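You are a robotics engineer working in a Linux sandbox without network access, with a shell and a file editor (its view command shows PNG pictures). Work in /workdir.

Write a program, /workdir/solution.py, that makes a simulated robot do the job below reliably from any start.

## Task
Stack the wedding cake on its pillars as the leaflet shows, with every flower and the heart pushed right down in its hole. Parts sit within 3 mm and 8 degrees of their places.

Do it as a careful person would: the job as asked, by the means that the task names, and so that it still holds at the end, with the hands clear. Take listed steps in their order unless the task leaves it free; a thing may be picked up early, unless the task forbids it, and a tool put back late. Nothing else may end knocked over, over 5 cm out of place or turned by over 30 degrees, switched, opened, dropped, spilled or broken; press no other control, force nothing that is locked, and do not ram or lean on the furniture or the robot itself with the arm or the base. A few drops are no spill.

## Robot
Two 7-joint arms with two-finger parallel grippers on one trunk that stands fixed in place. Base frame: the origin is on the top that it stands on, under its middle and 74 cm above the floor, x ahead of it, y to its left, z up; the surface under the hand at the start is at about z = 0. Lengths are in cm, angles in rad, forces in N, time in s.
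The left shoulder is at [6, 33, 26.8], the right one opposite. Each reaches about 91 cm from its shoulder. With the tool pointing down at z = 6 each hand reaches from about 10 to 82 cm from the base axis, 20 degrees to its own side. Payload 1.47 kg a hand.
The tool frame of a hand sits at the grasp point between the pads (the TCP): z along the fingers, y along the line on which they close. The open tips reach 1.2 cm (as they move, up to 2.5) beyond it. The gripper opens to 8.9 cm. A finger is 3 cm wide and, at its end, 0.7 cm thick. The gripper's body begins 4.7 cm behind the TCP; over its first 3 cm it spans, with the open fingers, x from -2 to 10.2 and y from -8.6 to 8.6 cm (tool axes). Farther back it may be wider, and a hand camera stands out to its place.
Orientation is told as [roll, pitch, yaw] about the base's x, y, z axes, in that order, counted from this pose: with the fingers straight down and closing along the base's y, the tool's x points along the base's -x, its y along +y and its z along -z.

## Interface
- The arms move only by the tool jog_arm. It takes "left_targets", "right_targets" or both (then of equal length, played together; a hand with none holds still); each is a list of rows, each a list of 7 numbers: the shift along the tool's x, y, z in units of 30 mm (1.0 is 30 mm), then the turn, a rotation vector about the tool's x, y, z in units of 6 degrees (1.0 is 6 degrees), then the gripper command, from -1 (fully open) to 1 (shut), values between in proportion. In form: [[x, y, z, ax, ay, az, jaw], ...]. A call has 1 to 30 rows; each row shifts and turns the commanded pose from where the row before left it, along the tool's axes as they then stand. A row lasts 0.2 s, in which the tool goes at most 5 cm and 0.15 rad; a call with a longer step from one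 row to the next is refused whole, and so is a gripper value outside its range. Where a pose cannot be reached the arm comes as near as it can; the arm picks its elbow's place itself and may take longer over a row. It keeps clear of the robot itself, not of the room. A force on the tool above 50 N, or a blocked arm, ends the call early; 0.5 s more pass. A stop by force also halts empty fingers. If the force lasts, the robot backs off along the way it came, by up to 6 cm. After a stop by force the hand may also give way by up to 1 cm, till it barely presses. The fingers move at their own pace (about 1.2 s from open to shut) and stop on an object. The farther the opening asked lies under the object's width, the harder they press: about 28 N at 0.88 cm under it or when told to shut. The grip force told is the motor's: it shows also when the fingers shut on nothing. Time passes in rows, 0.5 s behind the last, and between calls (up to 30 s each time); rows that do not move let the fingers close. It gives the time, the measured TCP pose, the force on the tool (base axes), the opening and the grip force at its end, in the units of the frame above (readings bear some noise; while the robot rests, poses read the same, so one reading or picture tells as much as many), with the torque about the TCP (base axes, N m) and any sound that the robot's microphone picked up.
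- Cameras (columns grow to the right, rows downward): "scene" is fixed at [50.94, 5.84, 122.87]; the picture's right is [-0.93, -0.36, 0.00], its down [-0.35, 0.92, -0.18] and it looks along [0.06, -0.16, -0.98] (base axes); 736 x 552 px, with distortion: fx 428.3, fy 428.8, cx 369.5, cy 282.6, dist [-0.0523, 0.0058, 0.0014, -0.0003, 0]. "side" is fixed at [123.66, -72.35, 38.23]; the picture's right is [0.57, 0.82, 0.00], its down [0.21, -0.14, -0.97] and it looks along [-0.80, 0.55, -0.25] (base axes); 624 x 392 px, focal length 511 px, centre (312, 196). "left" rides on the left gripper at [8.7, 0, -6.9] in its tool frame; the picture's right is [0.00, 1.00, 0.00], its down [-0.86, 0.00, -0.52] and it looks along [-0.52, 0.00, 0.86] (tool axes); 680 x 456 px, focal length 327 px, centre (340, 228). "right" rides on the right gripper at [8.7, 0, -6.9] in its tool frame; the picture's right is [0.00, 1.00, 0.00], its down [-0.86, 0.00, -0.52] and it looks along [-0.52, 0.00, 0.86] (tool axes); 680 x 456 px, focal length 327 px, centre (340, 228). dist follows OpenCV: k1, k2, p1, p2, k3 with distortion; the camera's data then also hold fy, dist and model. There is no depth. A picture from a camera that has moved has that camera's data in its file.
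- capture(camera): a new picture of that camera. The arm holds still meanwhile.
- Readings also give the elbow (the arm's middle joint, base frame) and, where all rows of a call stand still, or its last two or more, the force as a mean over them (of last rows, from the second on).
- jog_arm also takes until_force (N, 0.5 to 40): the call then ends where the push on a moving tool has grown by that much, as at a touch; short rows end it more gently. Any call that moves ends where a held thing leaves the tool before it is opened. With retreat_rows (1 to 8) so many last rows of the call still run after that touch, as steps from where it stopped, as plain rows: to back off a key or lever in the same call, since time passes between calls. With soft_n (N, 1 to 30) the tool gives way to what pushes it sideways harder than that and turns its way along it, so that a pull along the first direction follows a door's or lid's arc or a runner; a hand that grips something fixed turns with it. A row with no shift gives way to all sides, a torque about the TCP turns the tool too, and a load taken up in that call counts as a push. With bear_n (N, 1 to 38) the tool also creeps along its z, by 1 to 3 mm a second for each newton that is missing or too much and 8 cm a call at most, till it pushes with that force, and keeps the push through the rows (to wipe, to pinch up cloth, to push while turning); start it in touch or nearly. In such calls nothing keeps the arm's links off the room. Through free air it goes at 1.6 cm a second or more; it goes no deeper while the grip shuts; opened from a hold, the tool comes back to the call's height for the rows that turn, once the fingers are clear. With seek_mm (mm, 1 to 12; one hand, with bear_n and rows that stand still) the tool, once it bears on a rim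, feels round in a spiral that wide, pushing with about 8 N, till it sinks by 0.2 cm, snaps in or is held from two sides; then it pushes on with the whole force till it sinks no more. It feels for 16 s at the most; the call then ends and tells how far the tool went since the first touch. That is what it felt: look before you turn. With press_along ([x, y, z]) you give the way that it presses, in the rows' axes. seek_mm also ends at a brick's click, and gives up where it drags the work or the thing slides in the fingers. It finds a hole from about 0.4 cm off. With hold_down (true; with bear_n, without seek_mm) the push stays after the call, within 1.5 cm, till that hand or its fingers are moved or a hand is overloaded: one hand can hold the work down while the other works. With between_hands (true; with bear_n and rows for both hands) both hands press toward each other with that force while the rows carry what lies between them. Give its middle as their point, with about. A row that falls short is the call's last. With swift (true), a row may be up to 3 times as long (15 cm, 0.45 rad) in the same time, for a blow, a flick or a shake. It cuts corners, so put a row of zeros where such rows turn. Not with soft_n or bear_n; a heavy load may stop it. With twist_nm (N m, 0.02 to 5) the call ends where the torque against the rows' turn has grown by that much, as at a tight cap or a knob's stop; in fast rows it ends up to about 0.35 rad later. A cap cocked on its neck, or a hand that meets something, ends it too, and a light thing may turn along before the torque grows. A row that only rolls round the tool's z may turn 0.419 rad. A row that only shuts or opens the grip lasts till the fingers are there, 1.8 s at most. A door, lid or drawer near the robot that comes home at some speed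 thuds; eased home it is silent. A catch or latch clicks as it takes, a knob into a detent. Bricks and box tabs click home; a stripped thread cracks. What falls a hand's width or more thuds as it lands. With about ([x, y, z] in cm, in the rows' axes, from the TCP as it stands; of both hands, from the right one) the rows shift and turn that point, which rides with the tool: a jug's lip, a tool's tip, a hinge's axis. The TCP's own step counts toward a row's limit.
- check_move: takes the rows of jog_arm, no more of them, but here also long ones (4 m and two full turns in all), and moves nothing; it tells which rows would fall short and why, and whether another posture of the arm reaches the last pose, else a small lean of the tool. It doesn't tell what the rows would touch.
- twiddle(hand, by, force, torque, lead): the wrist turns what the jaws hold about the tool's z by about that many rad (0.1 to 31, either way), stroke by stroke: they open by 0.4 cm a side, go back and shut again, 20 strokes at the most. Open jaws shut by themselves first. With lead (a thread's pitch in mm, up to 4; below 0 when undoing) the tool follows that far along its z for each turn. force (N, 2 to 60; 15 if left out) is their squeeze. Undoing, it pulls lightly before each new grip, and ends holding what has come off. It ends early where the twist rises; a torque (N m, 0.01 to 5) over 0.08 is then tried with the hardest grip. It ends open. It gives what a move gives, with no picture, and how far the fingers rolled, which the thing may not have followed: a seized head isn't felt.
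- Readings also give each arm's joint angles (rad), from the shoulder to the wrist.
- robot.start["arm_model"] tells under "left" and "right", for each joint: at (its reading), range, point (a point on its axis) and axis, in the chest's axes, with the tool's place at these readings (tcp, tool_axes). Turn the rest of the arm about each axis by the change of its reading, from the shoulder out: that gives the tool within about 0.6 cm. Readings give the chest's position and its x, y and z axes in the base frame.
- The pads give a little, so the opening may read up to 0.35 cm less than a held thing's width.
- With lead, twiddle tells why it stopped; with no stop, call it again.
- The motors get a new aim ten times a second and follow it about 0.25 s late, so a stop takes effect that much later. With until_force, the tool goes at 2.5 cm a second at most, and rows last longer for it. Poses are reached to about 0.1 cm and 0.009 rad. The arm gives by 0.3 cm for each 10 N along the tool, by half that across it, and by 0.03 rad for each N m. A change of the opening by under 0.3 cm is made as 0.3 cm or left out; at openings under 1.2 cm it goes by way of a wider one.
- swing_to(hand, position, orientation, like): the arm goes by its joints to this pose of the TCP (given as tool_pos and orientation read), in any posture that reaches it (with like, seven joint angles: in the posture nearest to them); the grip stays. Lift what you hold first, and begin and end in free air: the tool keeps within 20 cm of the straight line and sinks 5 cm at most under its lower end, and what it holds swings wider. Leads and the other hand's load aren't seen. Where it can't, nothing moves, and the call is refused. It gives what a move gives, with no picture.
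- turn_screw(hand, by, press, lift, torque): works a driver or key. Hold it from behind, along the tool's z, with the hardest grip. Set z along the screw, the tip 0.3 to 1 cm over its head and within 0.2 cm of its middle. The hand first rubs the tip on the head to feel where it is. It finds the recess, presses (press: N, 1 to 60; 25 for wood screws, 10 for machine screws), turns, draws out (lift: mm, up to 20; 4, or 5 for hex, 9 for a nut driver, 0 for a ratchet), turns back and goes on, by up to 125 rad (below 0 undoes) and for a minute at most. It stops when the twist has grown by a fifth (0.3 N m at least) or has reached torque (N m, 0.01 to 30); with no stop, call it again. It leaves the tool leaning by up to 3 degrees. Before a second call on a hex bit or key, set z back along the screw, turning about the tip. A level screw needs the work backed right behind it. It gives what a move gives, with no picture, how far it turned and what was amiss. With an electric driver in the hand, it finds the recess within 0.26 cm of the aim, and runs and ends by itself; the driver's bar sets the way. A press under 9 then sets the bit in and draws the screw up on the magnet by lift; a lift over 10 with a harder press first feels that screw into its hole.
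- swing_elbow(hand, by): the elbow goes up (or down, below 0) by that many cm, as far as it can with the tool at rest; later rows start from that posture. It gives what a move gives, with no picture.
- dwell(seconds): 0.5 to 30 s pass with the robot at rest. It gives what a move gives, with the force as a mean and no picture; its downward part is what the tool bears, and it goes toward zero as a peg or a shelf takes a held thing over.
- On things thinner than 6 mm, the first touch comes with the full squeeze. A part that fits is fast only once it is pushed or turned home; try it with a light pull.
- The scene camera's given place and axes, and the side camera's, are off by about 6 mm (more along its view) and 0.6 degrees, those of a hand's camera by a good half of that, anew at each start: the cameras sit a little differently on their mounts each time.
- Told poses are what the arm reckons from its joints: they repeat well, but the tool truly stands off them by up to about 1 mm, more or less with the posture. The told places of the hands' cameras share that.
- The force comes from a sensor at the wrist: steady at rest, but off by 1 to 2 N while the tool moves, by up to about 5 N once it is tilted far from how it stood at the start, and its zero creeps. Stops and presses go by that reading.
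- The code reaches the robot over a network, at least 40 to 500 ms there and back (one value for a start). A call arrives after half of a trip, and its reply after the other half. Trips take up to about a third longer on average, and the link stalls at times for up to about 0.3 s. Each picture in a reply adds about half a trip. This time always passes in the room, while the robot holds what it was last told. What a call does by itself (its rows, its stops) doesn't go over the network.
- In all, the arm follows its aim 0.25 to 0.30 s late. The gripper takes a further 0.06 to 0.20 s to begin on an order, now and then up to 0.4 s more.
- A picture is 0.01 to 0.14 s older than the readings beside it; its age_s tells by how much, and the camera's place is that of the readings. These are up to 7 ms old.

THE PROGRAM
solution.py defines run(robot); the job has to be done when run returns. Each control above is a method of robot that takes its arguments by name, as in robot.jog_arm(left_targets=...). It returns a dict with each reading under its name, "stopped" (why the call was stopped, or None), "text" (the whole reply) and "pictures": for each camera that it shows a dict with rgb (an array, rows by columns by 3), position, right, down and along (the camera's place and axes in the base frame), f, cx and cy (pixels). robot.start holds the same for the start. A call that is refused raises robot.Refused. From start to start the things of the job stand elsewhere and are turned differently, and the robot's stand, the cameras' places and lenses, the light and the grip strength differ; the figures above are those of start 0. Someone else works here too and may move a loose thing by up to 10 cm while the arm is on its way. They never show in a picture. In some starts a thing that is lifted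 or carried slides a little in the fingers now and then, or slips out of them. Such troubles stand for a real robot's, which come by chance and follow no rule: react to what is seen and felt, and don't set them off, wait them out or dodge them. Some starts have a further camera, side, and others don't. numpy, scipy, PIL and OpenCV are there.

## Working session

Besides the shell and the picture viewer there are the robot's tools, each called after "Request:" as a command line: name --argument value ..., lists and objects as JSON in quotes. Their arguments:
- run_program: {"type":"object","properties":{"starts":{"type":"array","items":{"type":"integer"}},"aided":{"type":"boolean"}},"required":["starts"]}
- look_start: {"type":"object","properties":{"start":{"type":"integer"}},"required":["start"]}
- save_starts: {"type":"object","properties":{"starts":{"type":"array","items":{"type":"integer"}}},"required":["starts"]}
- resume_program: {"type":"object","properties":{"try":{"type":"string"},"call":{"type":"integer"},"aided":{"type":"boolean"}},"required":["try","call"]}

Start 0 reads:
t: 0.0
left_tool_pos: [31.85, 3.08, 37.42]
left_orientation: [-0.002, 0.0, 0.0]
left_contact_force: [0.0, 0.0, 0.0]
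left_moment: [0.0, 0.0, 0.0]
left_finger_gap: 8.87
left_finger_force: 0.1
left_joint angles: [0.616, -0.276, 0.201, 1.901, 0.056, 1.511, -2.335]
left_elbow: [2.9, 33.89, 56.42]
right_tool_pos: [36.06, -29.0, 33.51]
right_orientation: [0.0, 0.0, 0.0]
right_contact_force: [0.0, 0.0, 0.0]
right_moment: [0.0, 0.0, 0.0]
right_finger_gap: 8.87
right_finger_force: 0.1
right_joint angles: [1.073, -0.799, -0.611, 2.244, -0.422, 1.593, -2.534]
right_elbow: [0.1, -50.2, 50.3]
chest position: [0.0, -0.0, 26.8]
chest axes: [[1.0, 0.0, 0.0], [0.0, 1.0, 0.0], [0.0, 0.0, 1.0]]
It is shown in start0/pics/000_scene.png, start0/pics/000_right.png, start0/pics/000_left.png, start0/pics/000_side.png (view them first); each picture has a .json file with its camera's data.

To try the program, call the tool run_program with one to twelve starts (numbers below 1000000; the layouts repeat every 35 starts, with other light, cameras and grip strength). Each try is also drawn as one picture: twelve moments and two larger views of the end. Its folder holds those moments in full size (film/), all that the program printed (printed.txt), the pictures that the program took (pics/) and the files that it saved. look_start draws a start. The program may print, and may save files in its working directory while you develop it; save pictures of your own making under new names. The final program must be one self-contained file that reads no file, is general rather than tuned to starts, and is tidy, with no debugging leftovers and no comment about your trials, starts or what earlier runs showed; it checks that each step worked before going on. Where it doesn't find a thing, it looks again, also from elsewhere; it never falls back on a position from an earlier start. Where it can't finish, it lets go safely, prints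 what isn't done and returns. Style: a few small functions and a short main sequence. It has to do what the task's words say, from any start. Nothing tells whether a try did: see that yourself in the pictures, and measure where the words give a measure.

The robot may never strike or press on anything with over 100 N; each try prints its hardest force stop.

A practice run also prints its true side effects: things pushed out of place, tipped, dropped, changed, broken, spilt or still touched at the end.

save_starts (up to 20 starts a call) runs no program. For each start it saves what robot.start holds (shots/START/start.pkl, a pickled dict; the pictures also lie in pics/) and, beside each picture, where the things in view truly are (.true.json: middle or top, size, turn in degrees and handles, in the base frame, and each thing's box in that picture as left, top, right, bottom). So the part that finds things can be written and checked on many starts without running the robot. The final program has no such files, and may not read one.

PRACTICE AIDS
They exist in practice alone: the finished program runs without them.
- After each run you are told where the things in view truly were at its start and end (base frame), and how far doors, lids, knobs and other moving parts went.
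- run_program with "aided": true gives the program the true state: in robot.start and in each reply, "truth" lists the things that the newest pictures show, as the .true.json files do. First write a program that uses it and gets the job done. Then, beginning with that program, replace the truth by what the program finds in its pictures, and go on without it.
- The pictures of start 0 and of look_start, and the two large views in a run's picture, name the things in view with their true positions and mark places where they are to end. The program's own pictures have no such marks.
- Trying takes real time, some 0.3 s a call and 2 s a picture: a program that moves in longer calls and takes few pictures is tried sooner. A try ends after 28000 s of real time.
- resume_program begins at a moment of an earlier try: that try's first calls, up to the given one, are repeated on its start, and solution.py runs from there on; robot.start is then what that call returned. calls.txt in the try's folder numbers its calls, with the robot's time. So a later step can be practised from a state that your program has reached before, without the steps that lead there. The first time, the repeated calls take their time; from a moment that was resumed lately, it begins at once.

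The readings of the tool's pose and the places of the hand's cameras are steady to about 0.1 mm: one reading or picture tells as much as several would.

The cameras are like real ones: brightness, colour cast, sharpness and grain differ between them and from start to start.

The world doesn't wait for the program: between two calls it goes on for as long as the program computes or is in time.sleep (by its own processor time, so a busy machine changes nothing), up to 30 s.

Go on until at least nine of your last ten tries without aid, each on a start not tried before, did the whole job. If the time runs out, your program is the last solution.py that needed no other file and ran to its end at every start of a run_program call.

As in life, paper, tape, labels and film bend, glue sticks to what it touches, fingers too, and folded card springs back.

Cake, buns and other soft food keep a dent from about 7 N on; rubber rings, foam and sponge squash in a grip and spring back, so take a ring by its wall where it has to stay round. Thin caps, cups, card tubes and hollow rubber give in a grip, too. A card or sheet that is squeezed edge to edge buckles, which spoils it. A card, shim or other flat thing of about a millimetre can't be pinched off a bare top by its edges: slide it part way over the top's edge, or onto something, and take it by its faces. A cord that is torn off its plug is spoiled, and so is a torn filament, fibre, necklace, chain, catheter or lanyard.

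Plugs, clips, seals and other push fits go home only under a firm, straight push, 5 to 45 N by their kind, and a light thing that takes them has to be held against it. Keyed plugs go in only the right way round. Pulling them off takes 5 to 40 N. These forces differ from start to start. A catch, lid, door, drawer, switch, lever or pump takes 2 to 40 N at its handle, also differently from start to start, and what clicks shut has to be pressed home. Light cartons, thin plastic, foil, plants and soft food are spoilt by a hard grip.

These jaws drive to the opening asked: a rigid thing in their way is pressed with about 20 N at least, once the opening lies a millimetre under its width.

```bash
cd /workdir; ls -laR . | head -50; cat start0/pics/*.json; nproc; python3 -c "import cv2,scipy,numpy,sys;print(cv2.__version__,scipy.__version__,numpy.__version__,sys.version)"
```

```text
.:
total 16
drwxr-xr-x  4 agent agent 4096 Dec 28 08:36 .
drwxr-xr-x 22 root  root  4096 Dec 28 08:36 ..
drwxr-xr-x  2 agent agent 4096 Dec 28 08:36 pics
drwxr-xr-x  3 agent agent 4096 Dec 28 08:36 start0

./pics:
total 8
drwxr-xr-x 2 agent agent 4096 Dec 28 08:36 .
drwxr-xr-x 4 agent agent 4096 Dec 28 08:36 ..

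./start0:
total 12
drwxr-xr-x 3 agent agent 4096 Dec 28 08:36 .
drwxr-xr-x 4 agent agent 4096 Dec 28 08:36 ..
drwxr-xr-x 2 agent agent 4096 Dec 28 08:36 pics

./start0/pics:
total 1816
drwxr-xr-x 2 agent agent   4096 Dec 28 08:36 .
drwxr-xr-x 3 agent agent   4096 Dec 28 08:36 ..
-rw-r--r-- 1 agent agent    192 Jan  1  1970 000_left.json
-rw-r--r-- 1 agent agent 436757 Jan  1  1970 000_left.png
-rw-r--r-- 1 agent agent    193 Jan  1  1970 000_right.json
-rw-r--r-- 1 agent agent 461974 Jan  1  1970 000_right.png
-rw-r--r-- 1 agent agent    274 Jan  1  1970 000_scene.json
-rw-r--r-- 1 agent agent 577619 Jan  1  1970 000_scene.png
-rw-r--r-- 1 agent agent    194 Jan  1  1970 000_side.json
-rw-r--r-- 1 agent agent 349705 Jan  1  1970 000_side.png
{"position": [23.14, 3.02, 44.34], "right": [-0.0007, 1.0, -0.0002], "down": [0.8565, 0.0007, 0.5162], "along": [0.5162, 0.0003, -0.8565], "f": 327.3, "cx": 340.0, "cy": 228.0, "age_s": 0.039}{"position": [27.37, -28.97, 40.38], "right": [-0.0016, 1.0, 0.0021], "down": [0.8561, 0.0002, 0.5167], "along": [0.5167, 0.0026, -0.8561], "f": 327.3, "cx": 340.0, "cy": 228.0, "age_s": 0.022}{"position": [50.94, 5.84, 122.87], "right": [-0.9339, -0.3577, 0.0], "down": [-0.3521, 0.9193, -0.1757], "along": [0.0628, -0.164, -0.9845], "f": 428.3, "cx": 369.5, "cy": 282.6, "fy": 428.8, "dist": [-0.0523, 0.0058, 0.0014, -0.0003, 0], "model": "radial", "age_s": 0.087}{"position": [123.66, -72.35, 38.23], "right": [0.5667, 0.8239, 0.0], "down": [0.2098, -0.1443, -0.967], "along": [-0.7968, 0.548, -0.2547], "f": 510.8, "cx": 312.0, "cy": 196.0, "age_s": 0.035}2
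4.12.0 1.16.1 2.3.5 3.13.15 (main, Aug  5 2026, 12:25:43) [GCC 15.3.0]
```

View /workdir/start0/pics/000_scene.png

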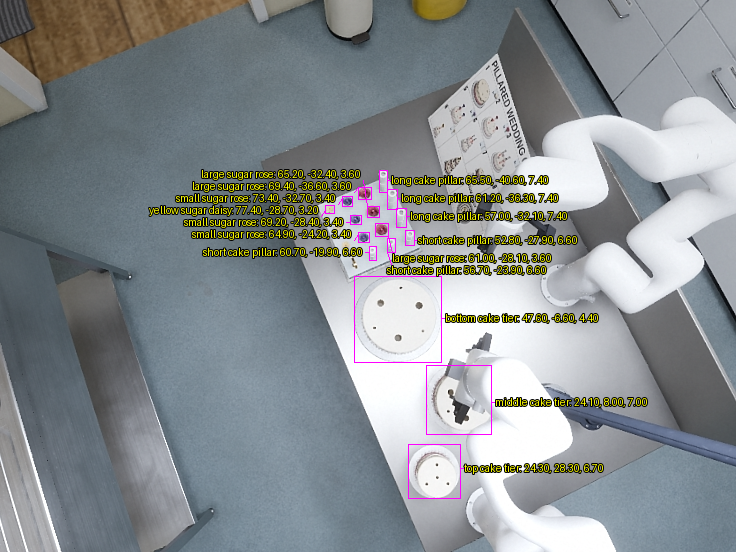

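View /workdir/start0/pics/000_right.png

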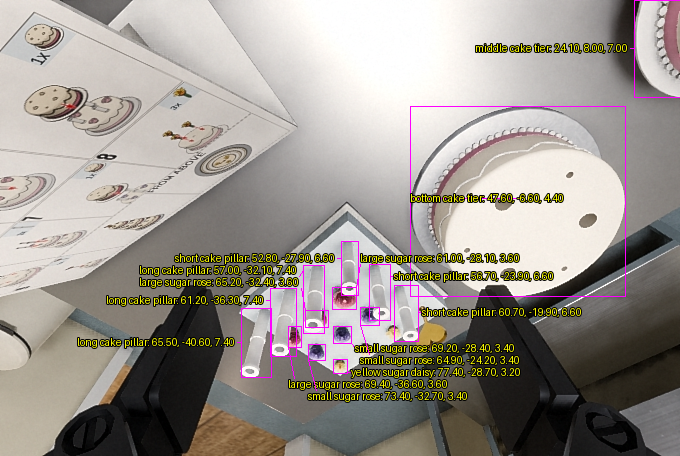

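View /workdir/start0/pics/000_left.png

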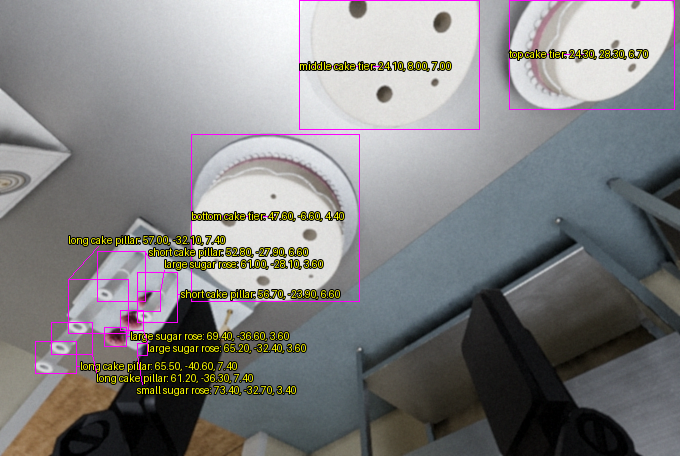

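View /workdir/start0/pics/000_side.png

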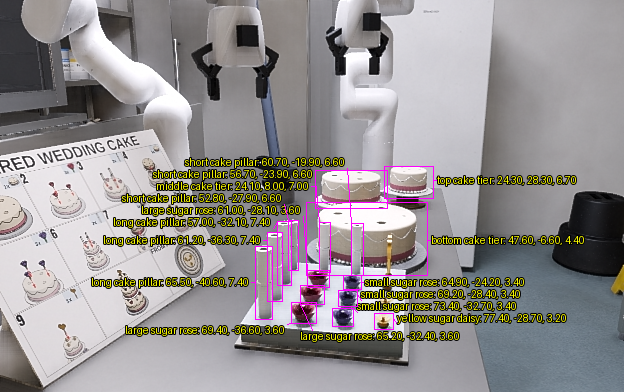

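Request:
save_starts --starts '[0,1,2,3,4,5,6,7,8,9,10,11,12,13,14,15,16,17,18,19]'

```text
shots/0: start.pkl, pics/000_scene.true.json, pics/000_right.true.json, pics/000_left.true.json, pics/000_side.true.json
shots/1: start.pkl, pics/000_scene.true.json, pics/000_right.true.json, pics/000_left.true.json, pics/000_side.true.json
shots/2: start.pkl, pics/000_scene.true.json, pics/000_right.true.json, pics/000_left.true.json, pics/000_side.true.json
shots/3: start.pkl, pics/000_scene.true.json, pics/000_right.true.json, pics/000_left.true.json, pics/000_side.true.json
shots/4: start.pkl, pics/000_scene.true.json, pics/000_right.true.json, pics/000_left.true.json, pics/000_side.true.json
shots/5: start.pkl, pics/000_scene.true.json, pics/000_right.true.json, pics/000_left.true.json, pics/000_side.true.json
shots/6: start.pkl, pics/000_scene.true.json, pics/000_right.true.json, pics/000_left.true.json, pics/000_side.true.json
shots/7: start.pkl, pics/000_scene.true.json, pics/000_right.true.json, pics/000_left.true.json, pics/000_side.true.json
shots/8: start.pkl, pics/000_scene.true.json, pics/000_right.true.json, pics/000_left.true.json, pics/000_side.true.json
shots/9: start.pkl, pics/000_scene.true.json, pics/000_right.true.json, pics/000_left.true.json, pics/000_side.true.json
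shots/10: start.pkl, pics/000_scene.true.json, pics/000_right.true.json, pics/000_left.true.json, pics/000_side.true.json
shots/11: start.pkl, pics/000_scene.true.json, pics/000_right.true.json, pics/000_left.true.json, pics/000_side.true.json
shots/12: start.pkl, pics/000_scene.true.json, pics/000_right.true.json, pics/000_left.true.json, pics/000_side.true.json
shots/13: start.pkl, pics/000_scene.true.json, pics/000_right.true.json, pics/000_left.true.json, pics/000_side.true.json
shots/14: start.pkl, pics/000_scene.true.json, pics/000_right.true.json, pics/000_left.true.json, pics/000_side.true.json
shots/15: start.pkl, pics/000_scene.true.json, pics/000_right.true.json, pics/000_left.true.json, pics/000_side.true.json
shots/16: start.pkl, pics/000_scene.true.json, pics/000_right.true.json, pics/000_left.true.json, pics/000_side.true.json
shots/17: start.pkl, pics/000_scene.true.json, pics/000_right.true.json, pics/000_left.true.json, pics/000_side.true.json
shots/18: start.pkl, pics/000_scene.true.json, pics/000_right.true.json, pics/000_left.true.json, pics/000_side.true.json
shots/19: start.pkl, pics/000_scene.true.json, pics/000_right.true.json, pics/000_left.true.json, pics/000_side.true.json
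```

Request:
save_starts --starts '[20,21,22,23,24,25,26,27,28,29,30,31,32,33,34,35,36,37,38,39]'

```text
shots/20: start.pkl, pics/000_scene.true.json, pics/000_right.true.json, pics/000_left.true.json, pics/000_side.true.json
shots/21: start.pkl, pics/000_scene.true.json, pics/000_right.true.json, pics/000_left.true.json, pics/000_side.true.json
shots/22: start.pkl, pics/000_scene.true.json, pics/000_right.true.json, pics/000_left.true.json, pics/000_side.true.json
shots/23: start.pkl, pics/000_scene.true.json, pics/000_right.true.json, pics/000_left.true.json, pics/000_side.true.json
shots/24: start.pkl, pics/000_scene.true.json, pics/000_right.true.json, pics/000_left.true.json, pics/000_side.true.json
shots/25: start.pkl, pics/000_scene.true.json, pics/000_right.true.json, pics/000_left.true.json, pics/000_side.true.json
shots/26: start.pkl, pics/000_scene.true.json, pics/000_right.true.json, pics/000_left.true.json, pics/000_side.true.json
shots/27: start.pkl, pics/000_scene.true.json, pics/000_right.true.json, pics/000_left.true.json, pics/000_side.true.json
shots/28: start.pkl, pics/000_scene.true.json, pics/000_right.true.json, pics/000_left.true.json, pics/000_side.true.json
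shots/29: start.pkl, pics/000_scene.true.json, pics/000_right.true.json, pics/000_left.true.json, pics/000_side.true.json
shots/30: start.pkl, pics/000_scene.true.json, pics/000_right.true.json, pics/000_left.true.json, pics/000_side.true.json
shots/31: start.pkl, pics/000_scene.true.json, pics/000_right.true.json, pics/000_left.true.json, pics/000_side.true.json
shots/32: start.pkl, pics/000_scene.true.json, pics/000_right.true.json, pics/000_left.true.json, pics/000_side.true.json
shots/33: start.pkl, pics/000_scene.true.json, pics/000_right.true.json, pics/000_left.true.json, pics/000_side.true.json
shots/34: start.pkl, pics/000_scene.true.json, pics/000_right.true.json, pics/000_left.true.json, pics/000_side.true.json
shots/35: start.pkl, pics/000_scene.true.json, pics/000_right.true.json, pics/000_left.true.json, pics/000_side.true.json
shots/36: start.pkl, pics/000_scene.true.json, pics/000_right.true.json, pics/000_left.true.json, pics/000_side.true.json
shots/37: start.pkl, pics/000_scene.true.json, pics/000_right.true.json, pics/000_left.true.json, pics/000_side.true.json
shots/38: start.pkl, pics/000_scene.true.json, pics/000_right.true.json, pics/000_left.true.json, pics/000_side.true.json
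shots/39: start.pkl, pics/000_scene.true.json, pics/000_right.true.json, pics/000_left.true.json, pics/000_side.true.json
```

```bash
cd /workdir; ls shots/0 shots/0/pics; cat shots/0/pics/000_scene.true.json; echo; python3 -c "
import pickle
s=pickle.load(open('shots/0/start.pkl','rb'))
for k,v in s.items():
    if k!='pictures': print(k,repr(v))
for k,v in s['pictures'].items(): print(k,{a:b for a,b in v.items() if a!='rgb'})
"
```

```text
shots/0:
pics
start.pkl

shots/0/pics:
000_left.json
000_left.png
000_left.true.json
000_right.json
000_right.png
000_right.true.json
000_scene.json
000_scene.png
000_scene.true.json
000_side.json
000_side.png
000_side.true.json
{"time_s": 0.0, "things": [{"name": "bottom cake tier", "centre": [47.6, -6.6, 4.4], "size": [25.0, 25.0, 8.7], "yaw": 138.0, "tilt": 0, "foot_top_z": [0.0, 8.7], "box": [354, 276, 441, 362]}, {"name": "large sugar rose", "centre": [69.4, -36.6, 3.6], "size": [3.4, 3.3, 4.7], "yaw": 135.0, "tilt": 0, "foot_top_z": [1.2, 5.9], "box": [358, 187, 371, 199]}, {"name": "large sugar rose", "centre": [65.2, -32.4, 3.6], "size": [3.4, 3.3, 4.7], "yaw": 135.0, "tilt": 0, "foot_top_z": [1.2, 5.9], "box": [367, 206, 379, 217]}, {"name": "large sugar rose", "centre": [61.0, -28.1, 3.6], "size": [3.4, 3.3, 4.7], "yaw": 135.0, "tilt": 0, "foot_top_z": [1.2, 5.9], "box": [375, 223, 388, 236]}, {"name": "long cake pillar", "centre": [65.5, -40.6, 7.4], "size": [2.3, 2.3, 13.1], "yaw": 135.0, "tilt": 0, "foot_top_z": [0.8, 13.9], "box": [379, 170, 387, 192]}, {"name": "long cake pillar", "centre": [61.2, -36.3, 7.4], "size": [2.3, 2.3, 13.1], "yaw": 135.0, "tilt": 0, "foot_top_z": [0.8, 13.9], "box": [387, 189, 397, 209]}, {"name": "long cake pillar", "centre": [57.0, -32.1, 7.4], "size": [2.3, 2.3, 13.1], "yaw": 135.0, "tilt":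 0, "foot_top_z": [0.8, 13.9], "box": [396, 208, 406, 227]}, {"name": "middle cake tier", "centre": [24.1, 8.0, 7.0], "size": [18.6, 18.6, 7.8], "yaw": 142.0, "tilt": 0, "foot_top_z": [3.1, 10.9], "box": [426, 365, 491, 434]}, {"name": "small sugar rose", "centre": [73.4, -32.7, 3.4], "size": [2.8, 2.7, 4.3], "yaw": 135.0, "tilt": 0, "foot_top_z": [1.2, 5.5], "box": [342, 196, 352, 206]}, {"name": "small sugar rose", "centre": [69.2, -28.4, 3.4], "size": [2.8, 2.7, 4.3], "yaw": 135.0, "tilt": 0, "foot_top_z": [1.2, 5.5], "box": [350, 215, 361, 224]}, {"name": "small sugar rose", "centre": [64.9, -24.2, 3.4], "size": [2.8, 2.7, 4.3], "yaw": 135.0, "tilt": 0, "foot_top_z": [1.2, 5.5], "box": [358, 232, 369, 242]}, {"name": "short cake pillar", "centre": [60.7, -19.9, 6.6], "size": [2.0, 2.0, 11.5], "yaw": 135.0, "tilt": 0, "foot_top_z": [0.8, 12.3], "box": [369, 246, 376, 260]}, {"name": "short cake pillar", "centre": [56.7, -23.9, 6.6], "size": [2.0, 2.0, 11.5], "yaw": 135.0, "tilt": 0, "foot_top_z": [0.8, 12.3], "box": [387, 238, 395, 252]}, {"name": "short cake pillar", "centre": [52.8, -27.9, 6.6], "size": [2.0, 2.0, 11.5], "yaw": 135.0, "tilt": 0, "foot_top_z": [0.8, 12.3], "box": [405, 230, 414, 245]}, {"name": "top cake tier", "centre": [24.3, 28.3, 6.7], "size": [13.6, 13.6, 7.1], "yaw": 142.0, "tilt": 0, "foot_top_z": [3.1, 10.2], "box": [408, 444, 460, 498]}, {"name": "yellow sugar daisy", "centre": [77.4, -28.7, 3.2], "size": [2.4, 2.3, 4.0], "yaw": 135.0, "tilt": 0, "foot_top_z": [1.2, 5.2], "box": [325, 205, 334, 213]}]}
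stopped None
text 't: 0.0\nleft_tool_pos: [31.85, 3.08, 37.42]\nleft_orientation: [-0.002, 0.0, 0.0]\nleft_contact_force: [0.0, 0.0, 0.0]\nleft_moment: [0.0, 0.0, 0.0]\nleft_finger_gap: 8.87\nleft_finger_force: 0.1\nleft_joint angles: [0.616, -0.276, 0.201, 1.901, 0.056, 1.511, -2.335]\nleft_elbow: [2.9, 33.89, 56.42]\nright_tool_pos: [36.06, -29.0, 33.51]\nright_orientation: [0.0, 0.0, 0.0]\nright_contact_force: [0.0, 0.0, 0.0]\nright_moment: [0.0, 0.0, 0.0]\nright_finger_gap: 8.87\nright_finger_force: 0.1\nright_joint angles: [1.073, -0.799, -0.611, 2.244, -0.422, 1.593, -2.534]\nright_elbow: [0.1, -50.2, 50.3]\nchest position: [0.0, -0.0, 26.8]\nchest axes: [[1.0, 0.0, 0.0], [0.0, 1.0, 0.0], [0.0, 0.0, 1.0]]'
t 0.0
left_tool_pos [31.85, 3.08, 37.42]
left_orientation [-0.002, 0.0, 0.0]
left_contact_force [0.0, 0.0, 0.0]
left_moment [0.0, 0.0, 0.0]
left_finger_gap 8.87
left_finger_force 0.1
left_joint angles [0.616, -0.276, 0.201, 1.901, 0.056, 1.511, -2.335]
left_elbow [2.9, 33.89, 56.42]
right_tool_pos [36.06, -29.0, 33.51]
right_orientation [0.0, 0.0, 0.0]
right_contact_force [0.0, 0.0, 0.0]
right_moment [0.0, 0.0, 0.0]
right_finger_gap 8.87
right_finger_force 0.1
right_joint angles [1.073, -0.799, -0.611, 2.244, -0.422, 1.593, -2.534]
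right_elbow [0.1, -50.2, 50.3]
chest position [0.0, -0.0, 26.8]
chest axes [[1.0, 0.0, 0.0], [0.0, 1.0, 0.0], [0.0, 0.0, 1.0]]
arm_model {'left': {'at': [0.6154, -0.27576, 0.20124, 1.90066, 0.05585, 1.51058, -2.33577], 'range': [[-3.05433, 3.05433], [-2.02458, 2.05949], [-3.05433, 3.05433], [-0.05236, 3.15905], [-3.05433, 3.05433], [-1.65806, 3.10669], [-3.05433, 3.05433]], 'point': [[6.0, 33.0, 0.0], [6.0, 33.0, 0.0], [-0.51, 37.6, 28.2], [2.92, 33.89, 29.6], [26.61, 8.6, 35.29], [26.61, 8.6, 35.29], [31.87, 3.1, 25.59]], 'axis': [[0.0, 0.0, -1.0], [0.5772, 0.8166, 0.0], [0.2223, -0.1571, -0.9622], [0.7226, 0.6891, 0.0544], [-0.6912, 0.7202, 0.0594], [0.7214, 0.6925, -0.0013], [0.0005, 0.0014, 1.0]], 'slides': [False, False, False, False, False, False, False], 'tcp': [31.86, 3.08, 10.61], 'tool_axes': [[-1.0, 0.0001, 0.0005], [0.0001, 1.0, -0.0014], [-0.0005, -0.0014, -1.0]]}, 'right': {'at': [1.07303, -0.79849, -0.61017, 2.24484, -0.4222, 1.59366, -2.53335], 'range': [[-3.05433, 3.05433], [-2.02458, 2.05949], [-3.05433, 3.05433], [-0.05236, 3.15905], [-3.05433, 3.05433], [-1.65806, 3.10669], [-3.05433, 3.05433]], 'point': [[6.0, -33.0, 0.0], [6.0, -33.0, 0.0], [-4.02, -51.44, 20.45], [0.06, -50.24, 23.53], [29.83, -33.36, 31.39], [29.83, -33.36, 31.39], [36.06, -29.01, 21.69]], 'axis': [[0.0, 0.0, 1.0], [-0.8787, 0.4774, 0.0], [-0.342, -0.6294, 0.6978], [-0.5292, 0.7426, 0.4105], [0.8201, 0.5717, 0.0231], [-0.5719, 0.8203, 0.0008], [-0.0002, 0.0009, -1.0]], 'slides': [False, False, False, False, False, False, False], 'tcp': [36.06, -29.0, 6.71], 'tool_axes': [[-1.0, -0.0006, 0.0002], [-0.0006, 1.0, 0.0009], [-0.0002, 0.0009, -1.0]]}}
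scene {'position': array([ 50.94,   5.84, 122.87]), 'right': array([-0.9339, -0.3577,  0.    ]), 'down': array([-0.3521,  0.9193, -0.1757]), 'along': array([ 0.0628, -0.164 , -0.9845]), 'f': 428.3, 'cx': 369.5, 'cy': 282.6, 'fy': 428.8, 'dist': array([-0.0523,  0.0058,  0.0014, -0.0003,  0.    ]), 'model': 'radial', 'age_s': 0.087}
right {'position': array([ 27.37, -28.97,  40.38]), 'right': array([-0.0016,  1.    ,  0.0021]), 'down': array([8.561e-01, 2.000e-04, 5.167e-01]), 'along': array([ 0.5167,  0.0026, -0.8561]), 'f': 327.3, 'cx': 340.0, 'cy': 228.0, 'age_s': 0.022}
left {'position': array([23.14,  3.02, 44.34]), 'right': array([-7.e-04,  1.e+00, -2.e-04]), 'down': array([8.565e-01, 7.000e-04, 5.162e-01]), 'along': array([ 5.162e-01,  3.000e-04, -8.565e-01]), 'f': 327.3, 'cx': 340.0, 'cy': 228.0, 'age_s': 0.039}
side {'position': array([123.66, -72.35,  38.23]), 'right': array([0.5667, 0.8239, 0.    ]), 'down': array([ 0.2098, -0.1443, -0.967 ]), 'along': array([-0.7968,  0.548 , -0.2547]), 'f': 510.8, 'cx': 312.0, 'cy': 196.0, 'age_s': 0.035}
```

```bash
cd /workdir; mkdir -p tmp; cat > montage.py <<'E'
import sys,cv2,numpy as np
def montage(files,cols,scale,out,labels=None):
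    ims=[]
    for i,f in enumerate(files):
        im=cv2.imread(f) if isinstance(f,str) else f
        if im is None: continue
        im=cv2.resize(im,None,fx=scale,fy=scale,interpolation=cv2.INTER_AREA if scale<1 else cv2.INTER_CUBIC)
        cv2.putText(im,str(labels[i] if labels else (f[-30:] if isinstance(f,str) else i)),(3,14),0,0.45,(0,0,255),1)
        ims.append(im)
    H=max(i.shape[0] for i in ims);W=max(i.shape[1] for i in ims)
    rows=(len(ims)+cols-1)//cols
    M=np.zeros((rows*H,cols*W,3),np.uint8)
    for k,im in enumerate(ims):
        M[k//cols*H:k//cols*H+im.shape[0],k%cols*W:k%cols*W+im.shape[1]]=im
    cv2.imwrite(out,M)
if __name__=='__main__':
    montage(sys.argv[4:],int(sys.argv[1]),float(sys.argv[2]),sys.argv[3])
E
python3 montage.py 3 0.85 tmp/m1.png $(for i in 0 1 2 3 4 5 6 7 8; do echo shots/$i/pics/000_scene.png; done)
python3 - <<'E'
import json,pickle,glob
for i in range(40):
    s=pickle.load(open(f'shots/{i}/start.pkl','rb'))
    T={}
    for f in glob.glob(f'shots/{i}/pics/*.true.json'):
        for t in json.load(open(f))['things']:
            T[(t['name'],tuple(t['centre']))]=t
    from collections import Counter
    c=Counter(k[0] for k in T)
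    print(i,list(s['pictures']),s['left_tool_pos'],s['right_tool_pos'])
    print('   ',[(t['name'][:6],t['centre'],t['size'][0],t['size'][2],t['yaw']) for k,t in sorted(T.items()) if 'tier' in k[0]])
    print('   ',{k:v for k,v in c.items() if 'tier' not in k})
E
```

```text
0 ['scene', 'right', 'left', 'side'] [31.85, 3.08, 37.42] [36.06, -29.0, 33.51]
    [('bottom', [47.6, -6.6, 4.4], 25.0, 8.7, 138.0), ('middle', [24.1, 8.0, 7.0], 18.6, 7.8, 142.0), ('top ca', [24.3, 28.3, 6.7], 13.6, 7.1, 142.0)]
    {'large sugar rose': 3, 'long cake pillar': 3, 'small sugar rose': 3, 'short cake pillar': 3, 'yellow sugar daisy': 1}
1 ['scene', 'right', 'left', 'side'] [46.25, 1.73, 30.87] [36.9, -40.85, 32.29]
    [('bottom', [44.5, -8.7, 4.4], 25.0, 8.7, 127.0), ('middle', [21.4, 9.2, 7.0], 18.6, 7.8, 133.0), ('top ca', [24.4, 29.3, 6.7], 13.6, 7.1, 133.0)]
    {'large sugar rose': 3, 'long cake pillar': 3, 'small sugar rose': 3, 'short cake pillar': 3, 'yellow sugar daisy': 1}
2 ['scene', 'right', 'left', 'side'] [46.25, 0.97, 35.43] [43.72, -42.43, 32.77]
    [('bottom', [49.2, -3.5, 4.4], 25.0, 8.7, 138.0), ('middle', [24.1, 7.3, 7.0], 18.6, 7.8, 136.0), ('top ca', [26.1, 27.5, 6.7], 13.6, 7.1, 136.0)]
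    {'large sugar rose': 3, 'long cake pillar': 3, 'small sugar rose': 3, 'short cake pillar': 3, 'yellow sugar daisy': 1}
3 ['scene', 'right', 'left', 'side'] [46.29, 1.07, 32.64] [35.97, -29.12, 34.88]
    [('bottom', [50.4, -3.8, 4.4], 25.0, 8.7, -139.0), ('middle', [24.5, 6.3, 7.0], 18.6, 7.8, 141.0), ('top ca', [24.8, 26.6, 6.7], 13.6, 7.1, 141.0)]
    {'large sugar rose': 3, 'long cake pillar': 3, 'small sugar rose': 3, 'short cake pillar': 3, 'yellow sugar daisy': 1}
4 ['scene', 'right', 'left', 'side'] [46.24, -2.35, 34.96] [38.61, -40.39, 35.22]
    [('bottom', [44.5, -9.9, 4.4], 25.0, 8.7, 139.0), ('middle', [24.5, 8.0, 7.0], 18.6, 7.8, 139.0), ('top ca', [25.5, 28.3, 6.7], 13.6, 7.1, 139.0)]
    {'large sugar rose': 3, 'long cake pillar': 3, 'small sugar rose': 3, 'short cake pillar': 3, 'yellow sugar daisy': 1}
5 ['scene', 'right', 'left', 'side'] [38.92, 4.21, 27.95] [36.27, -39.19, 31.44]
    [('bottom', [49.3, -6.2, 4.4], 25.0, 8.7, 135.0), ('middle', [22.4, 6.8, 7.0], 18.6, 7.8, 135.0), ('top ca', [24.7, 27.0, 6.7], 13.6, 7.1, 135.0)]
    {'large sugar rose': 3, 'long cake pillar': 3, 'small sugar rose': 3, 'short cake pillar': 3, 'yellow sugar daisy': 1}
6 ['scene', 'right', 'left', 'side'] [46.25, -1.86, 36.42] [42.73, -47.72, 29.6]
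    [('bottom', [47.3, -5.9, 4.4], 25.0, 8.7, -130.0), ('middle', [24.1, 7.4, 7.0], 18.6, 7.8, 136.0), ('top ca', [26.0, 27.6, 6.7], 13.6, 7.1, 136.0)]
    {'large sugar rose': 3, 'long cake pillar': 3, 'small sugar rose': 3, 'short cake pillar': 3, 'yellow sugar daisy': 1}
7 ['scene', 'right', 'left', 'side'] [31.96, 2.5, 38.15] [37.73, -39.38, 35.31]
    [('bottom', [43.6, -8.2, 4.4], 25.0, 8.7, 136.0), ('middle', [22.5, 5.9, 7.0], 18.6, 7.8, 132.0), ('top ca', [26.0, 25.9, 6.7], 13.6, 7.1, 132.0)]
    {'large sugar rose': 3, 'long cake pillar': 3, 'small sugar rose': 3, 'short cake pillar': 3, 'yellow sugar daisy': 1}
8 ['scene', 'right', 'left', 'side'] [31.78, 3.96, 38.18] [42.18, -36.74, 29.08]
    [('bottom', [42.4, -9.6, 4.4], 25.0, 8.7, 139.0), ('middle', [22.1, 7.2, 7.0], 18.6, 7.8, 133.0), ('top ca', [25.4, 27.2, 6.7], 13.6, 7.1, 133.0)]
    {'large sugar rose': 3, 'long cake pillar': 3, 'small sugar rose': 3, 'short cake pillar': 3, 'yellow sugar daisy': 1}
9 ['scene', 'right', 'left', 'side'] [31.9, 2.69, 38.17] [39.57, -39.73, 37.09]
    [('bottom', [44.6, -10.1, 4.4], 25.0, 8.7, 136.0), ('middle', [22.2, 7.5, 7.0], 18.6, 7.8, 134.0), ('top ca', [24.9, 27.6, 6.7], 13.6, 7.1, 134.0)]
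    {'large sugar rose': 3, 'long cake pillar': 3, 'small sugar rose': 3, 'short cake pillar': 3, 'yellow sugar daisy': 1}
10 ['scene', 'right', 'left', 'side'] [46.22, 2.59, 34.63] [41.22, -49.02, 29.33]
    [('bottom', [43.9, -11.8, 4.4], 25.0, 8.7, 134.0), ('middle', [20.7, 2.7, 7.0], 18.6, 7.8, 136.0), ('top ca', [22.8, 22.9, 6.7], 13.6, 7.1, 136.0)]
    {'large sugar rose': 3, 'long cake pillar': 3, 'small sugar rose': 3, 'short cake pillar': 3, 'yellow sugar daisy': 1}
11 ['scene', 'right', 'left', 'side'] [46.3, 0.22, 34.88] [40.76, -41.53, 36.06]
    [('bottom', [44.7, -7.3, 4.4], 25.0, 8.7, 137.0), ('middle', [22.9, 5.6, 7.0], 18.6, 7.8, 139.0), ('top ca', [24.0, 25.9, 6.7], 13.6, 7.1, 139.0)]
    {'large sugar rose': 3, 'long cake pillar': 3, 'small sugar rose': 3, 'short cake pillar': 3, 'yellow sugar daisy': 1}
12 ['scene', 'right', 'left', 'side'] [46.26, 0.08, 31.37] [39.33, -37.89, 34.6]
    [('bottom', [44.9, -9.1, 4.4], 25.0, 8.7, 139.0), ('middle', [22.0, 6.6, 7.0], 18.6, 7.8, 140.0), ('top ca', [22.5, 26.9, 6.7], 13.6, 7.1, 140.0)]
    {'large sugar rose': 3, 'long cake pillar': 3, 'small sugar rose': 3, 'short cake pillar': 3, 'yellow sugar daisy': 1}
13 ['scene', 'right', 'left', 'side'] [46.21, 1.88, 34.33] [35.55, -29.66, 34.88]
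    [('bottom', [47.8, -5.7, 4.4], 25.0, 8.7, 131.0), ('middle', [23.3, 7.3, 7.0], 18.6, 7.8, 134.0), ('top ca', [26.1, 27.4, 6.7], 13.6, 7.1, 134.0)]
    {'large sugar rose': 3, 'long cake pillar': 3, 'small sugar rose': 3, 'short cake pillar': 3, 'yellow sugar daisy': 1}
14 ['scene', 'right', 'left', 'side'] [38.96, 3.57, 29.05] [37.78, -33.87, 31.42]
    [('bottom', [45.1, -8.4, 4.4], 25.0, 8.7, 128.0), ('middle', [22.4, 7.6, 7.0], 18.6, 7.8, 138.0), ('top ca', [23.9, 27.9, 6.7], 13.6, 7.1, 138.0)]
    {'large sugar rose': 3, 'long cake pillar': 3, 'small sugar rose': 3, 'short cake pillar': 3, 'yellow sugar daisy': 1}
15 ['scene', 'right', 'left', 'side'] [46.29, -0.18, 32.11] [33.7, -31.71, 34.84]
    [('bottom', [44.1, -7.8, 4.4], 25.0, 8.7, -138.0), ('middle', [20.6, 8.7, 7.0], 18.6, 7.8, 132.0), ('top ca', [24.2, 28.7, 6.7], 13.6, 7.1, 132.0)]
    {'large sugar rose': 3, 'long cake pillar': 3, 'small sugar rose': 3, 'short cake pillar': 3, 'yellow sugar daisy': 1}
16 ['scene', 'right', 'left', 'side'] [54.79, 3.3, 28.04] [40.23, -41.7, 30.92]
    [('bottom', [41.5, -11.5, 4.4], 25.0, 8.7, 131.0), ('middle', [19.9, 3.4, 7.0], 18.6, 7.8, 139.0), ('top ca', [20.8, 23.6, 6.7], 13.6, 7.1, 139.0)]
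    {'large sugar rose': 3, 'long cake pillar': 3, 'small sugar rose': 3, 'short cake pillar': 3, 'yellow sugar daisy': 1}
17 ['scene', 'right', 'left', 'side'] [38.89, 4.2, 31.42] [43.37, -34.05, 28.53]
    [('bottom', [46.9, -6.3, 4.4], 25.0, 8.7, 142.0), ('middle', [20.4, 8.7, 7.0], 18.6, 7.8, 132.0), ('top ca', [23.8, 28.7, 6.7], 13.6, 7.1, 132.0)]
    {'large sugar rose': 3, 'long cake pillar': 3, 'small sugar rose': 3, 'short cake pillar': 3, 'yellow sugar daisy': 1}
18 ['scene', 'right', 'left', 'side'] [49.19, -0.22, 33.2] [32.75, -42.19, 35.54]
    [('bottom', [43.6, -10.9, 4.4], 25.0, 8.7, 135.0), ('middle', [19.2, 2.6, 7.0], 18.6, 7.8, 136.0), ('top ca', [21.2, 22.8, 6.7], 13.6, 7.1, 136.0)]
    {'large sugar rose': 3, 'long cake pillar': 3, 'small sugar rose': 3, 'short cake pillar': 3, 'yellow sugar daisy': 1}
19 ['scene', 'right', 'left', 'side'] [49.71, 0.49, 30.77] [42.9, -41.92, 28.87]
    [('bottom', [49.9, -5.1, 4.4], 25.0, 8.7, 136.0), ('middle', [23.3, 8.3, 7.0], 18.6, 7.8, 138.0), ('top ca', [24.6, 28.6, 6.7], 13.6, 7.1, 138.0)]
    {'large sugar rose': 3, 'long cake pillar': 3, 'small sugar rose': 3, 'short cake pillar': 3, 'yellow sugar daisy': 1}
20 ['scene', 'right', 'left', 'side'] [46.29, -0.1, 28.16] [47.08, -45.29, 33.71]
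    [('bottom', [48.5, -4.8, 4.4], 25.0, 8.7, -126.0), ('middle', [22.7, 7.1, 7.0], 18.6, 7.8, 137.0), ('top ca', [24.3, 27.3, 6.7], 13.6, 7.1, 137.0)]
    {'large sugar rose': 3, 'long cake pillar': 3, 'small sugar rose': 3, 'short cake pillar': 3, 'yellow sugar daisy': 1}
21 ['scene', 'right', 'left', 'side'] [52.35, 2.77, 33.2] [43.38, -33.03, 33.26]
    [('bottom', [35.4, -9.8, 4.4], 25.0, 8.7, 136.0), ('middle', [16.6, 6.9, 7.0], 18.6, 7.8, 136.0), ('top ca', [19.6, 26.7, 6.7], 13.6, 7.1, 134.0)]
    {'large sugar rose': 3, 'long cake pillar': 3, 'small sugar rose': 3, 'short cake pillar': 3, 'yellow sugar daisy': 1}
22 ['scene', 'right', 'left', 'side'] [46.26, -1.93, 35.44] [38.88, -43.92, 36.27]
    [('bottom', [45.9, -4.7, 4.4], 25.0, 8.7, -134.0), ('middle', [20.2, 8.1, 7.0], 18.6, 7.8, 131.0), ('top ca', [24.2, 28.0, 6.7], 13.6, 7.1, 131.0)]
    {'large sugar rose': 3, 'long cake pillar': 3, 'small sugar rose': 3, 'short cake pillar': 3, 'yellow sugar daisy': 1}
23 ['scene', 'right', 'left', 'side'] [38.79, 5.34, 29.56] [43.24, -47.3, 29.62]
    [('bottom', [46.6, -5.2, 4.4], 25.0, 8.7, 49.0), ('middle', [21.7, 8.1, 7.0], 18.6, 7.8, 135.0), ('top ca', [24.3, 28.3, 6.7], 13.6, 7.1, 135.0)]
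    {'large sugar rose': 3, 'long cake pillar': 3, 'small sugar rose': 3, 'short cake pillar': 3, 'yellow sugar daisy': 1}
24 ['scene', 'right', 'left', 'side'] [39.02, 3.55, 27.85] [33.92, -31.46, 34.81]
    [('bottom', [47.1, -6.0, 4.4], 25.0, 8.7, 139.0), ('middle', [23.0, 6.5, 7.0], 18.6, 7.8, 135.0), ('top ca', [25.5, 26.6, 6.7], 13.6, 7.1, 135.0)]
    {'large sugar rose': 3, 'long cake pillar': 3, 'small sugar rose': 3, 'short cake pillar': 3, 'yellow sugar daisy': 1}
25 ['scene', 'right', 'left', 'side'] [53.29, 1.17, 30.23] [35.94, -29.16, 36.34]
    [('bottom', [51.4, -4.2, 4.4], 25.0, 8.7, 136.0), ('middle', [24.4, 7.6, 7.0], 18.6, 7.8, 139.0), ('top ca', [25.4, 27.9, 6.7], 13.6, 7.1, 139.0)]
    {'large sugar rose': 3, 'long cake pillar': 3, 'small sugar rose': 3, 'short cake pillar': 3, 'yellow sugar daisy': 1}
26 ['scene', 'right', 'left', 'side'] [46.27, -0.32, 31.37] [41.35, -42.08, 31.48]
    [('bottom', [46.9, -7.7, 4.4], 25.0, 8.7, 135.0), ('middle', [23.1, 6.1, 7.0], 18.6, 7.8, 139.0), ('top ca', [24.1, 26.4, 6.7], 13.6, 7.1, 139.0)]
    {'large sugar rose': 3, 'long cake pillar': 3, 'small sugar rose': 3, 'short cake pillar': 3, 'yellow sugar daisy': 1}
27 ['scene', 'right', 'left', 'side'] [46.23, -2.4, 31.21] [42.24, -48.18, 27.47]
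    [('bottom', [44.4, -8.4, 4.4], 25.0, 8.7, 131.0), ('middle', [23.8, 6.3, 7.0], 18.6, 7.8, 133.0), ('top ca', [26.8, 26.4, 6.7], 13.6, 7.1, 133.0)]
    {'large sugar rose': 3, 'long cake pillar': 3, 'small sugar rose': 3, 'short cake pillar': 3, 'yellow sugar daisy': 1}
28 ['scene', 'right', 'left', 'side'] [39.18, -0.02, 38.12] [37.55, -33.78, 31.83]
    [('bottom', [42.7, -10.0, 4.4], 25.0, 8.7, 133.0), ('middle', [22.8, 6.7, 7.0], 18.6, 7.8, 137.0), ('top ca', [24.6, 26.9, 6.7], 13.6, 7.1, 137.0)]
    {'large sugar rose': 3, 'long cake pillar': 3, 'small sugar rose': 3, 'short cake pillar': 3, 'yellow sugar daisy': 1}
29 ['scene', 'right', 'left', 'side'] [39.04, -3.18, 33.36] [33.55, -31.84, 36.49]
    [('bottom', [44.7, -9.9, 4.4], 25.0, 8.7, 137.0), ('middle', [19.0, 4.0, 7.0], 18.6, 7.8, 139.0), ('top ca', [19.9, 24.3, 6.7], 13.6, 7.1, 139.0)]
    {'large sugar rose': 3, 'long cake pillar': 3, 'small sugar rose': 3, 'short cake pillar': 3, 'yellow sugar daisy': 1}
30 ['scene', 'right', 'left', 'side'] [46.27, 1.55, 29.46] [34.02, -31.35, 36.41]
    [('bottom', [46.6, -6.5, 4.4], 25.0, 8.7, 47.0), ('middle', [23.1, 6.5, 7.0], 18.6, 7.8, 144.0), ('top ca', [22.6, 26.8, 6.7], 13.6, 7.1, 144.0)]
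    {'large sugar rose': 3, 'long cake pillar': 3, 'small sugar rose': 3, 'short cake pillar': 3, 'yellow sugar daisy': 1}
31 ['scene', 'right', 'left', 'side'] [51.22, -1.21, 30.12] [40.08, -45.33, 29.61]
    [('bottom', [42.0, -10.6, 4.4], 25.0, 8.7, 129.0), ('middle', [19.4, 4.5, 7.0], 18.6, 7.8, 139.0), ('top ca', [20.5, 24.8, 6.7], 13.6, 7.1, 139.0)]
    {'large sugar rose': 3, 'long cake pillar': 3, 'small sugar rose': 3, 'short cake pillar': 3, 'yellow sugar daisy': 1}
32 ['scene', 'right', 'left', 'side'] [46.26, -1.97, 34.74] [44.45, -39.78, 27.99]
    [('bottom', [46.4, -7.7, 4.4], 25.0, 8.7, 136.0), ('middle', [22.8, 5.8, 7.0], 18.6, 7.8, 133.0), ('top ca', [25.9, 25.9, 6.7], 13.6, 7.1, 133.0)]
    {'large sugar rose': 3, 'long cake pillar': 3, 'small sugar rose': 3, 'short cake pillar': 3, 'yellow sugar daisy': 1}
33 ['scene', 'right', 'left', 'side'] [46.27, 0.86, 30.44] [33.87, -31.56, 36.24]
    [('bottom', [45.9, -6.3, 4.4], 25.0, 8.7, 134.0), ('middle', [24.5, 6.3, 7.0], 18.6, 7.8, 134.0), ('top ca', [27.2, 26.4, 6.7], 13.6, 7.1, 134.0)]
    {'large sugar rose': 3, 'long cake pillar': 3, 'small sugar rose': 3, 'short cake pillar': 3, 'yellow sugar daisy': 1}
34 ['scene', 'right', 'left', 'side'] [46.24, 0.1, 35.32] [46.06, -46.57, 35.59]
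    [('bottom', [47.2, -7.6, 4.4], 25.0, 8.7, 132.0), ('middle', [23.5, 7.3, 7.0], 18.6, 7.8, 141.0), ('top ca', [24.0, 27.6, 6.7], 13.6, 7.1, 141.0)]
    {'large sugar rose': 3, 'long cake pillar': 3, 'small sugar rose': 3, 'short cake pillar': 3, 'yellow sugar daisy': 1}
35 ['scene', 'right', 'left', 'side'] [49.57, -0.43, 30.95] [37.42, -36.41, 33.75]
    [('bottom', [47.6, -6.6, 4.4], 25.0, 8.7, 138.0), ('middle', [24.1, 8.0, 7.0], 18.6, 7.8, 142.0), ('top ca', [24.3, 28.3, 6.7], 13.6, 7.1, 142.0)]
    {'large sugar rose': 3, 'long cake pillar': 3, 'small sugar rose': 3, 'short cake pillar': 3, 'yellow sugar daisy': 1}
36 ['scene', 'right', 'left', 'side'] [46.26, 0.76, 37.57] [36.96, -38.06, 31.49]
    [('bottom', [44.5, -8.7, 4.4], 25.0, 8.7, 127.0), ('middle', [21.4, 9.2, 7.0], 18.6, 7.8, 133.0), ('top ca', [24.4, 29.3, 6.7], 13.6, 7.1, 133.0)]
    {'large sugar rose': 3, 'long cake pillar': 3, 'small sugar rose': 3, 'short cake pillar': 3, 'yellow sugar daisy': 1}
37 ['scene', 'right', 'left', 'side'] [38.99, 3.55, 31.63] [37.34, -37.47, 30.71]
    [('bottom', [49.2, -3.5, 4.4], 25.0, 8.7, 138.0), ('middle', [24.1, 7.3, 7.0], 18.6, 7.8, 136.0), ('top ca', [26.1, 27.5, 6.7], 13.6, 7.1, 136.0)]
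    {'large sugar rose': 3, 'long cake pillar': 3, 'small sugar rose': 3, 'short cake pillar': 3, 'yellow sugar daisy': 1}
38 ['scene', 'right', 'left', 'side'] [31.96, 2.67, 37.27] [41.51, -41.38, 32.3]
    [('bottom', [50.4, -3.8, 4.4], 25.0, 8.7, -139.0), ('middle', [24.5, 6.3, 7.0], 18.6, 7.8, 141.0), ('top ca', [24.8, 26.6, 6.7], 13.6, 7.1, 141.0)]
    {'large sugar rose': 3, 'long cake pillar': 3, 'small sugar rose': 3, 'short cake pillar': 3, 'yellow sugar daisy': 1}
39 ['scene', 'right', 'left', 'side'] [31.97, 2.88, 36.83] [33.99, -38.68, 35.73]
    [('bottom', [44.5, -9.9, 4.4], 25.0, 8.7, 139.0), ('middle', [24.5, 8.0, 7.0], 18.6, 7.8, 139.0), ('top ca', [25.5, 28.3, 6.7], 13.6, 7.1, 139.0)]
    {'large sugar rose': 3, 'long cake pillar': 3, 'small sugar rose': 3, 'short cake pillar': 3, 'yellow sugar daisy': 1}
```

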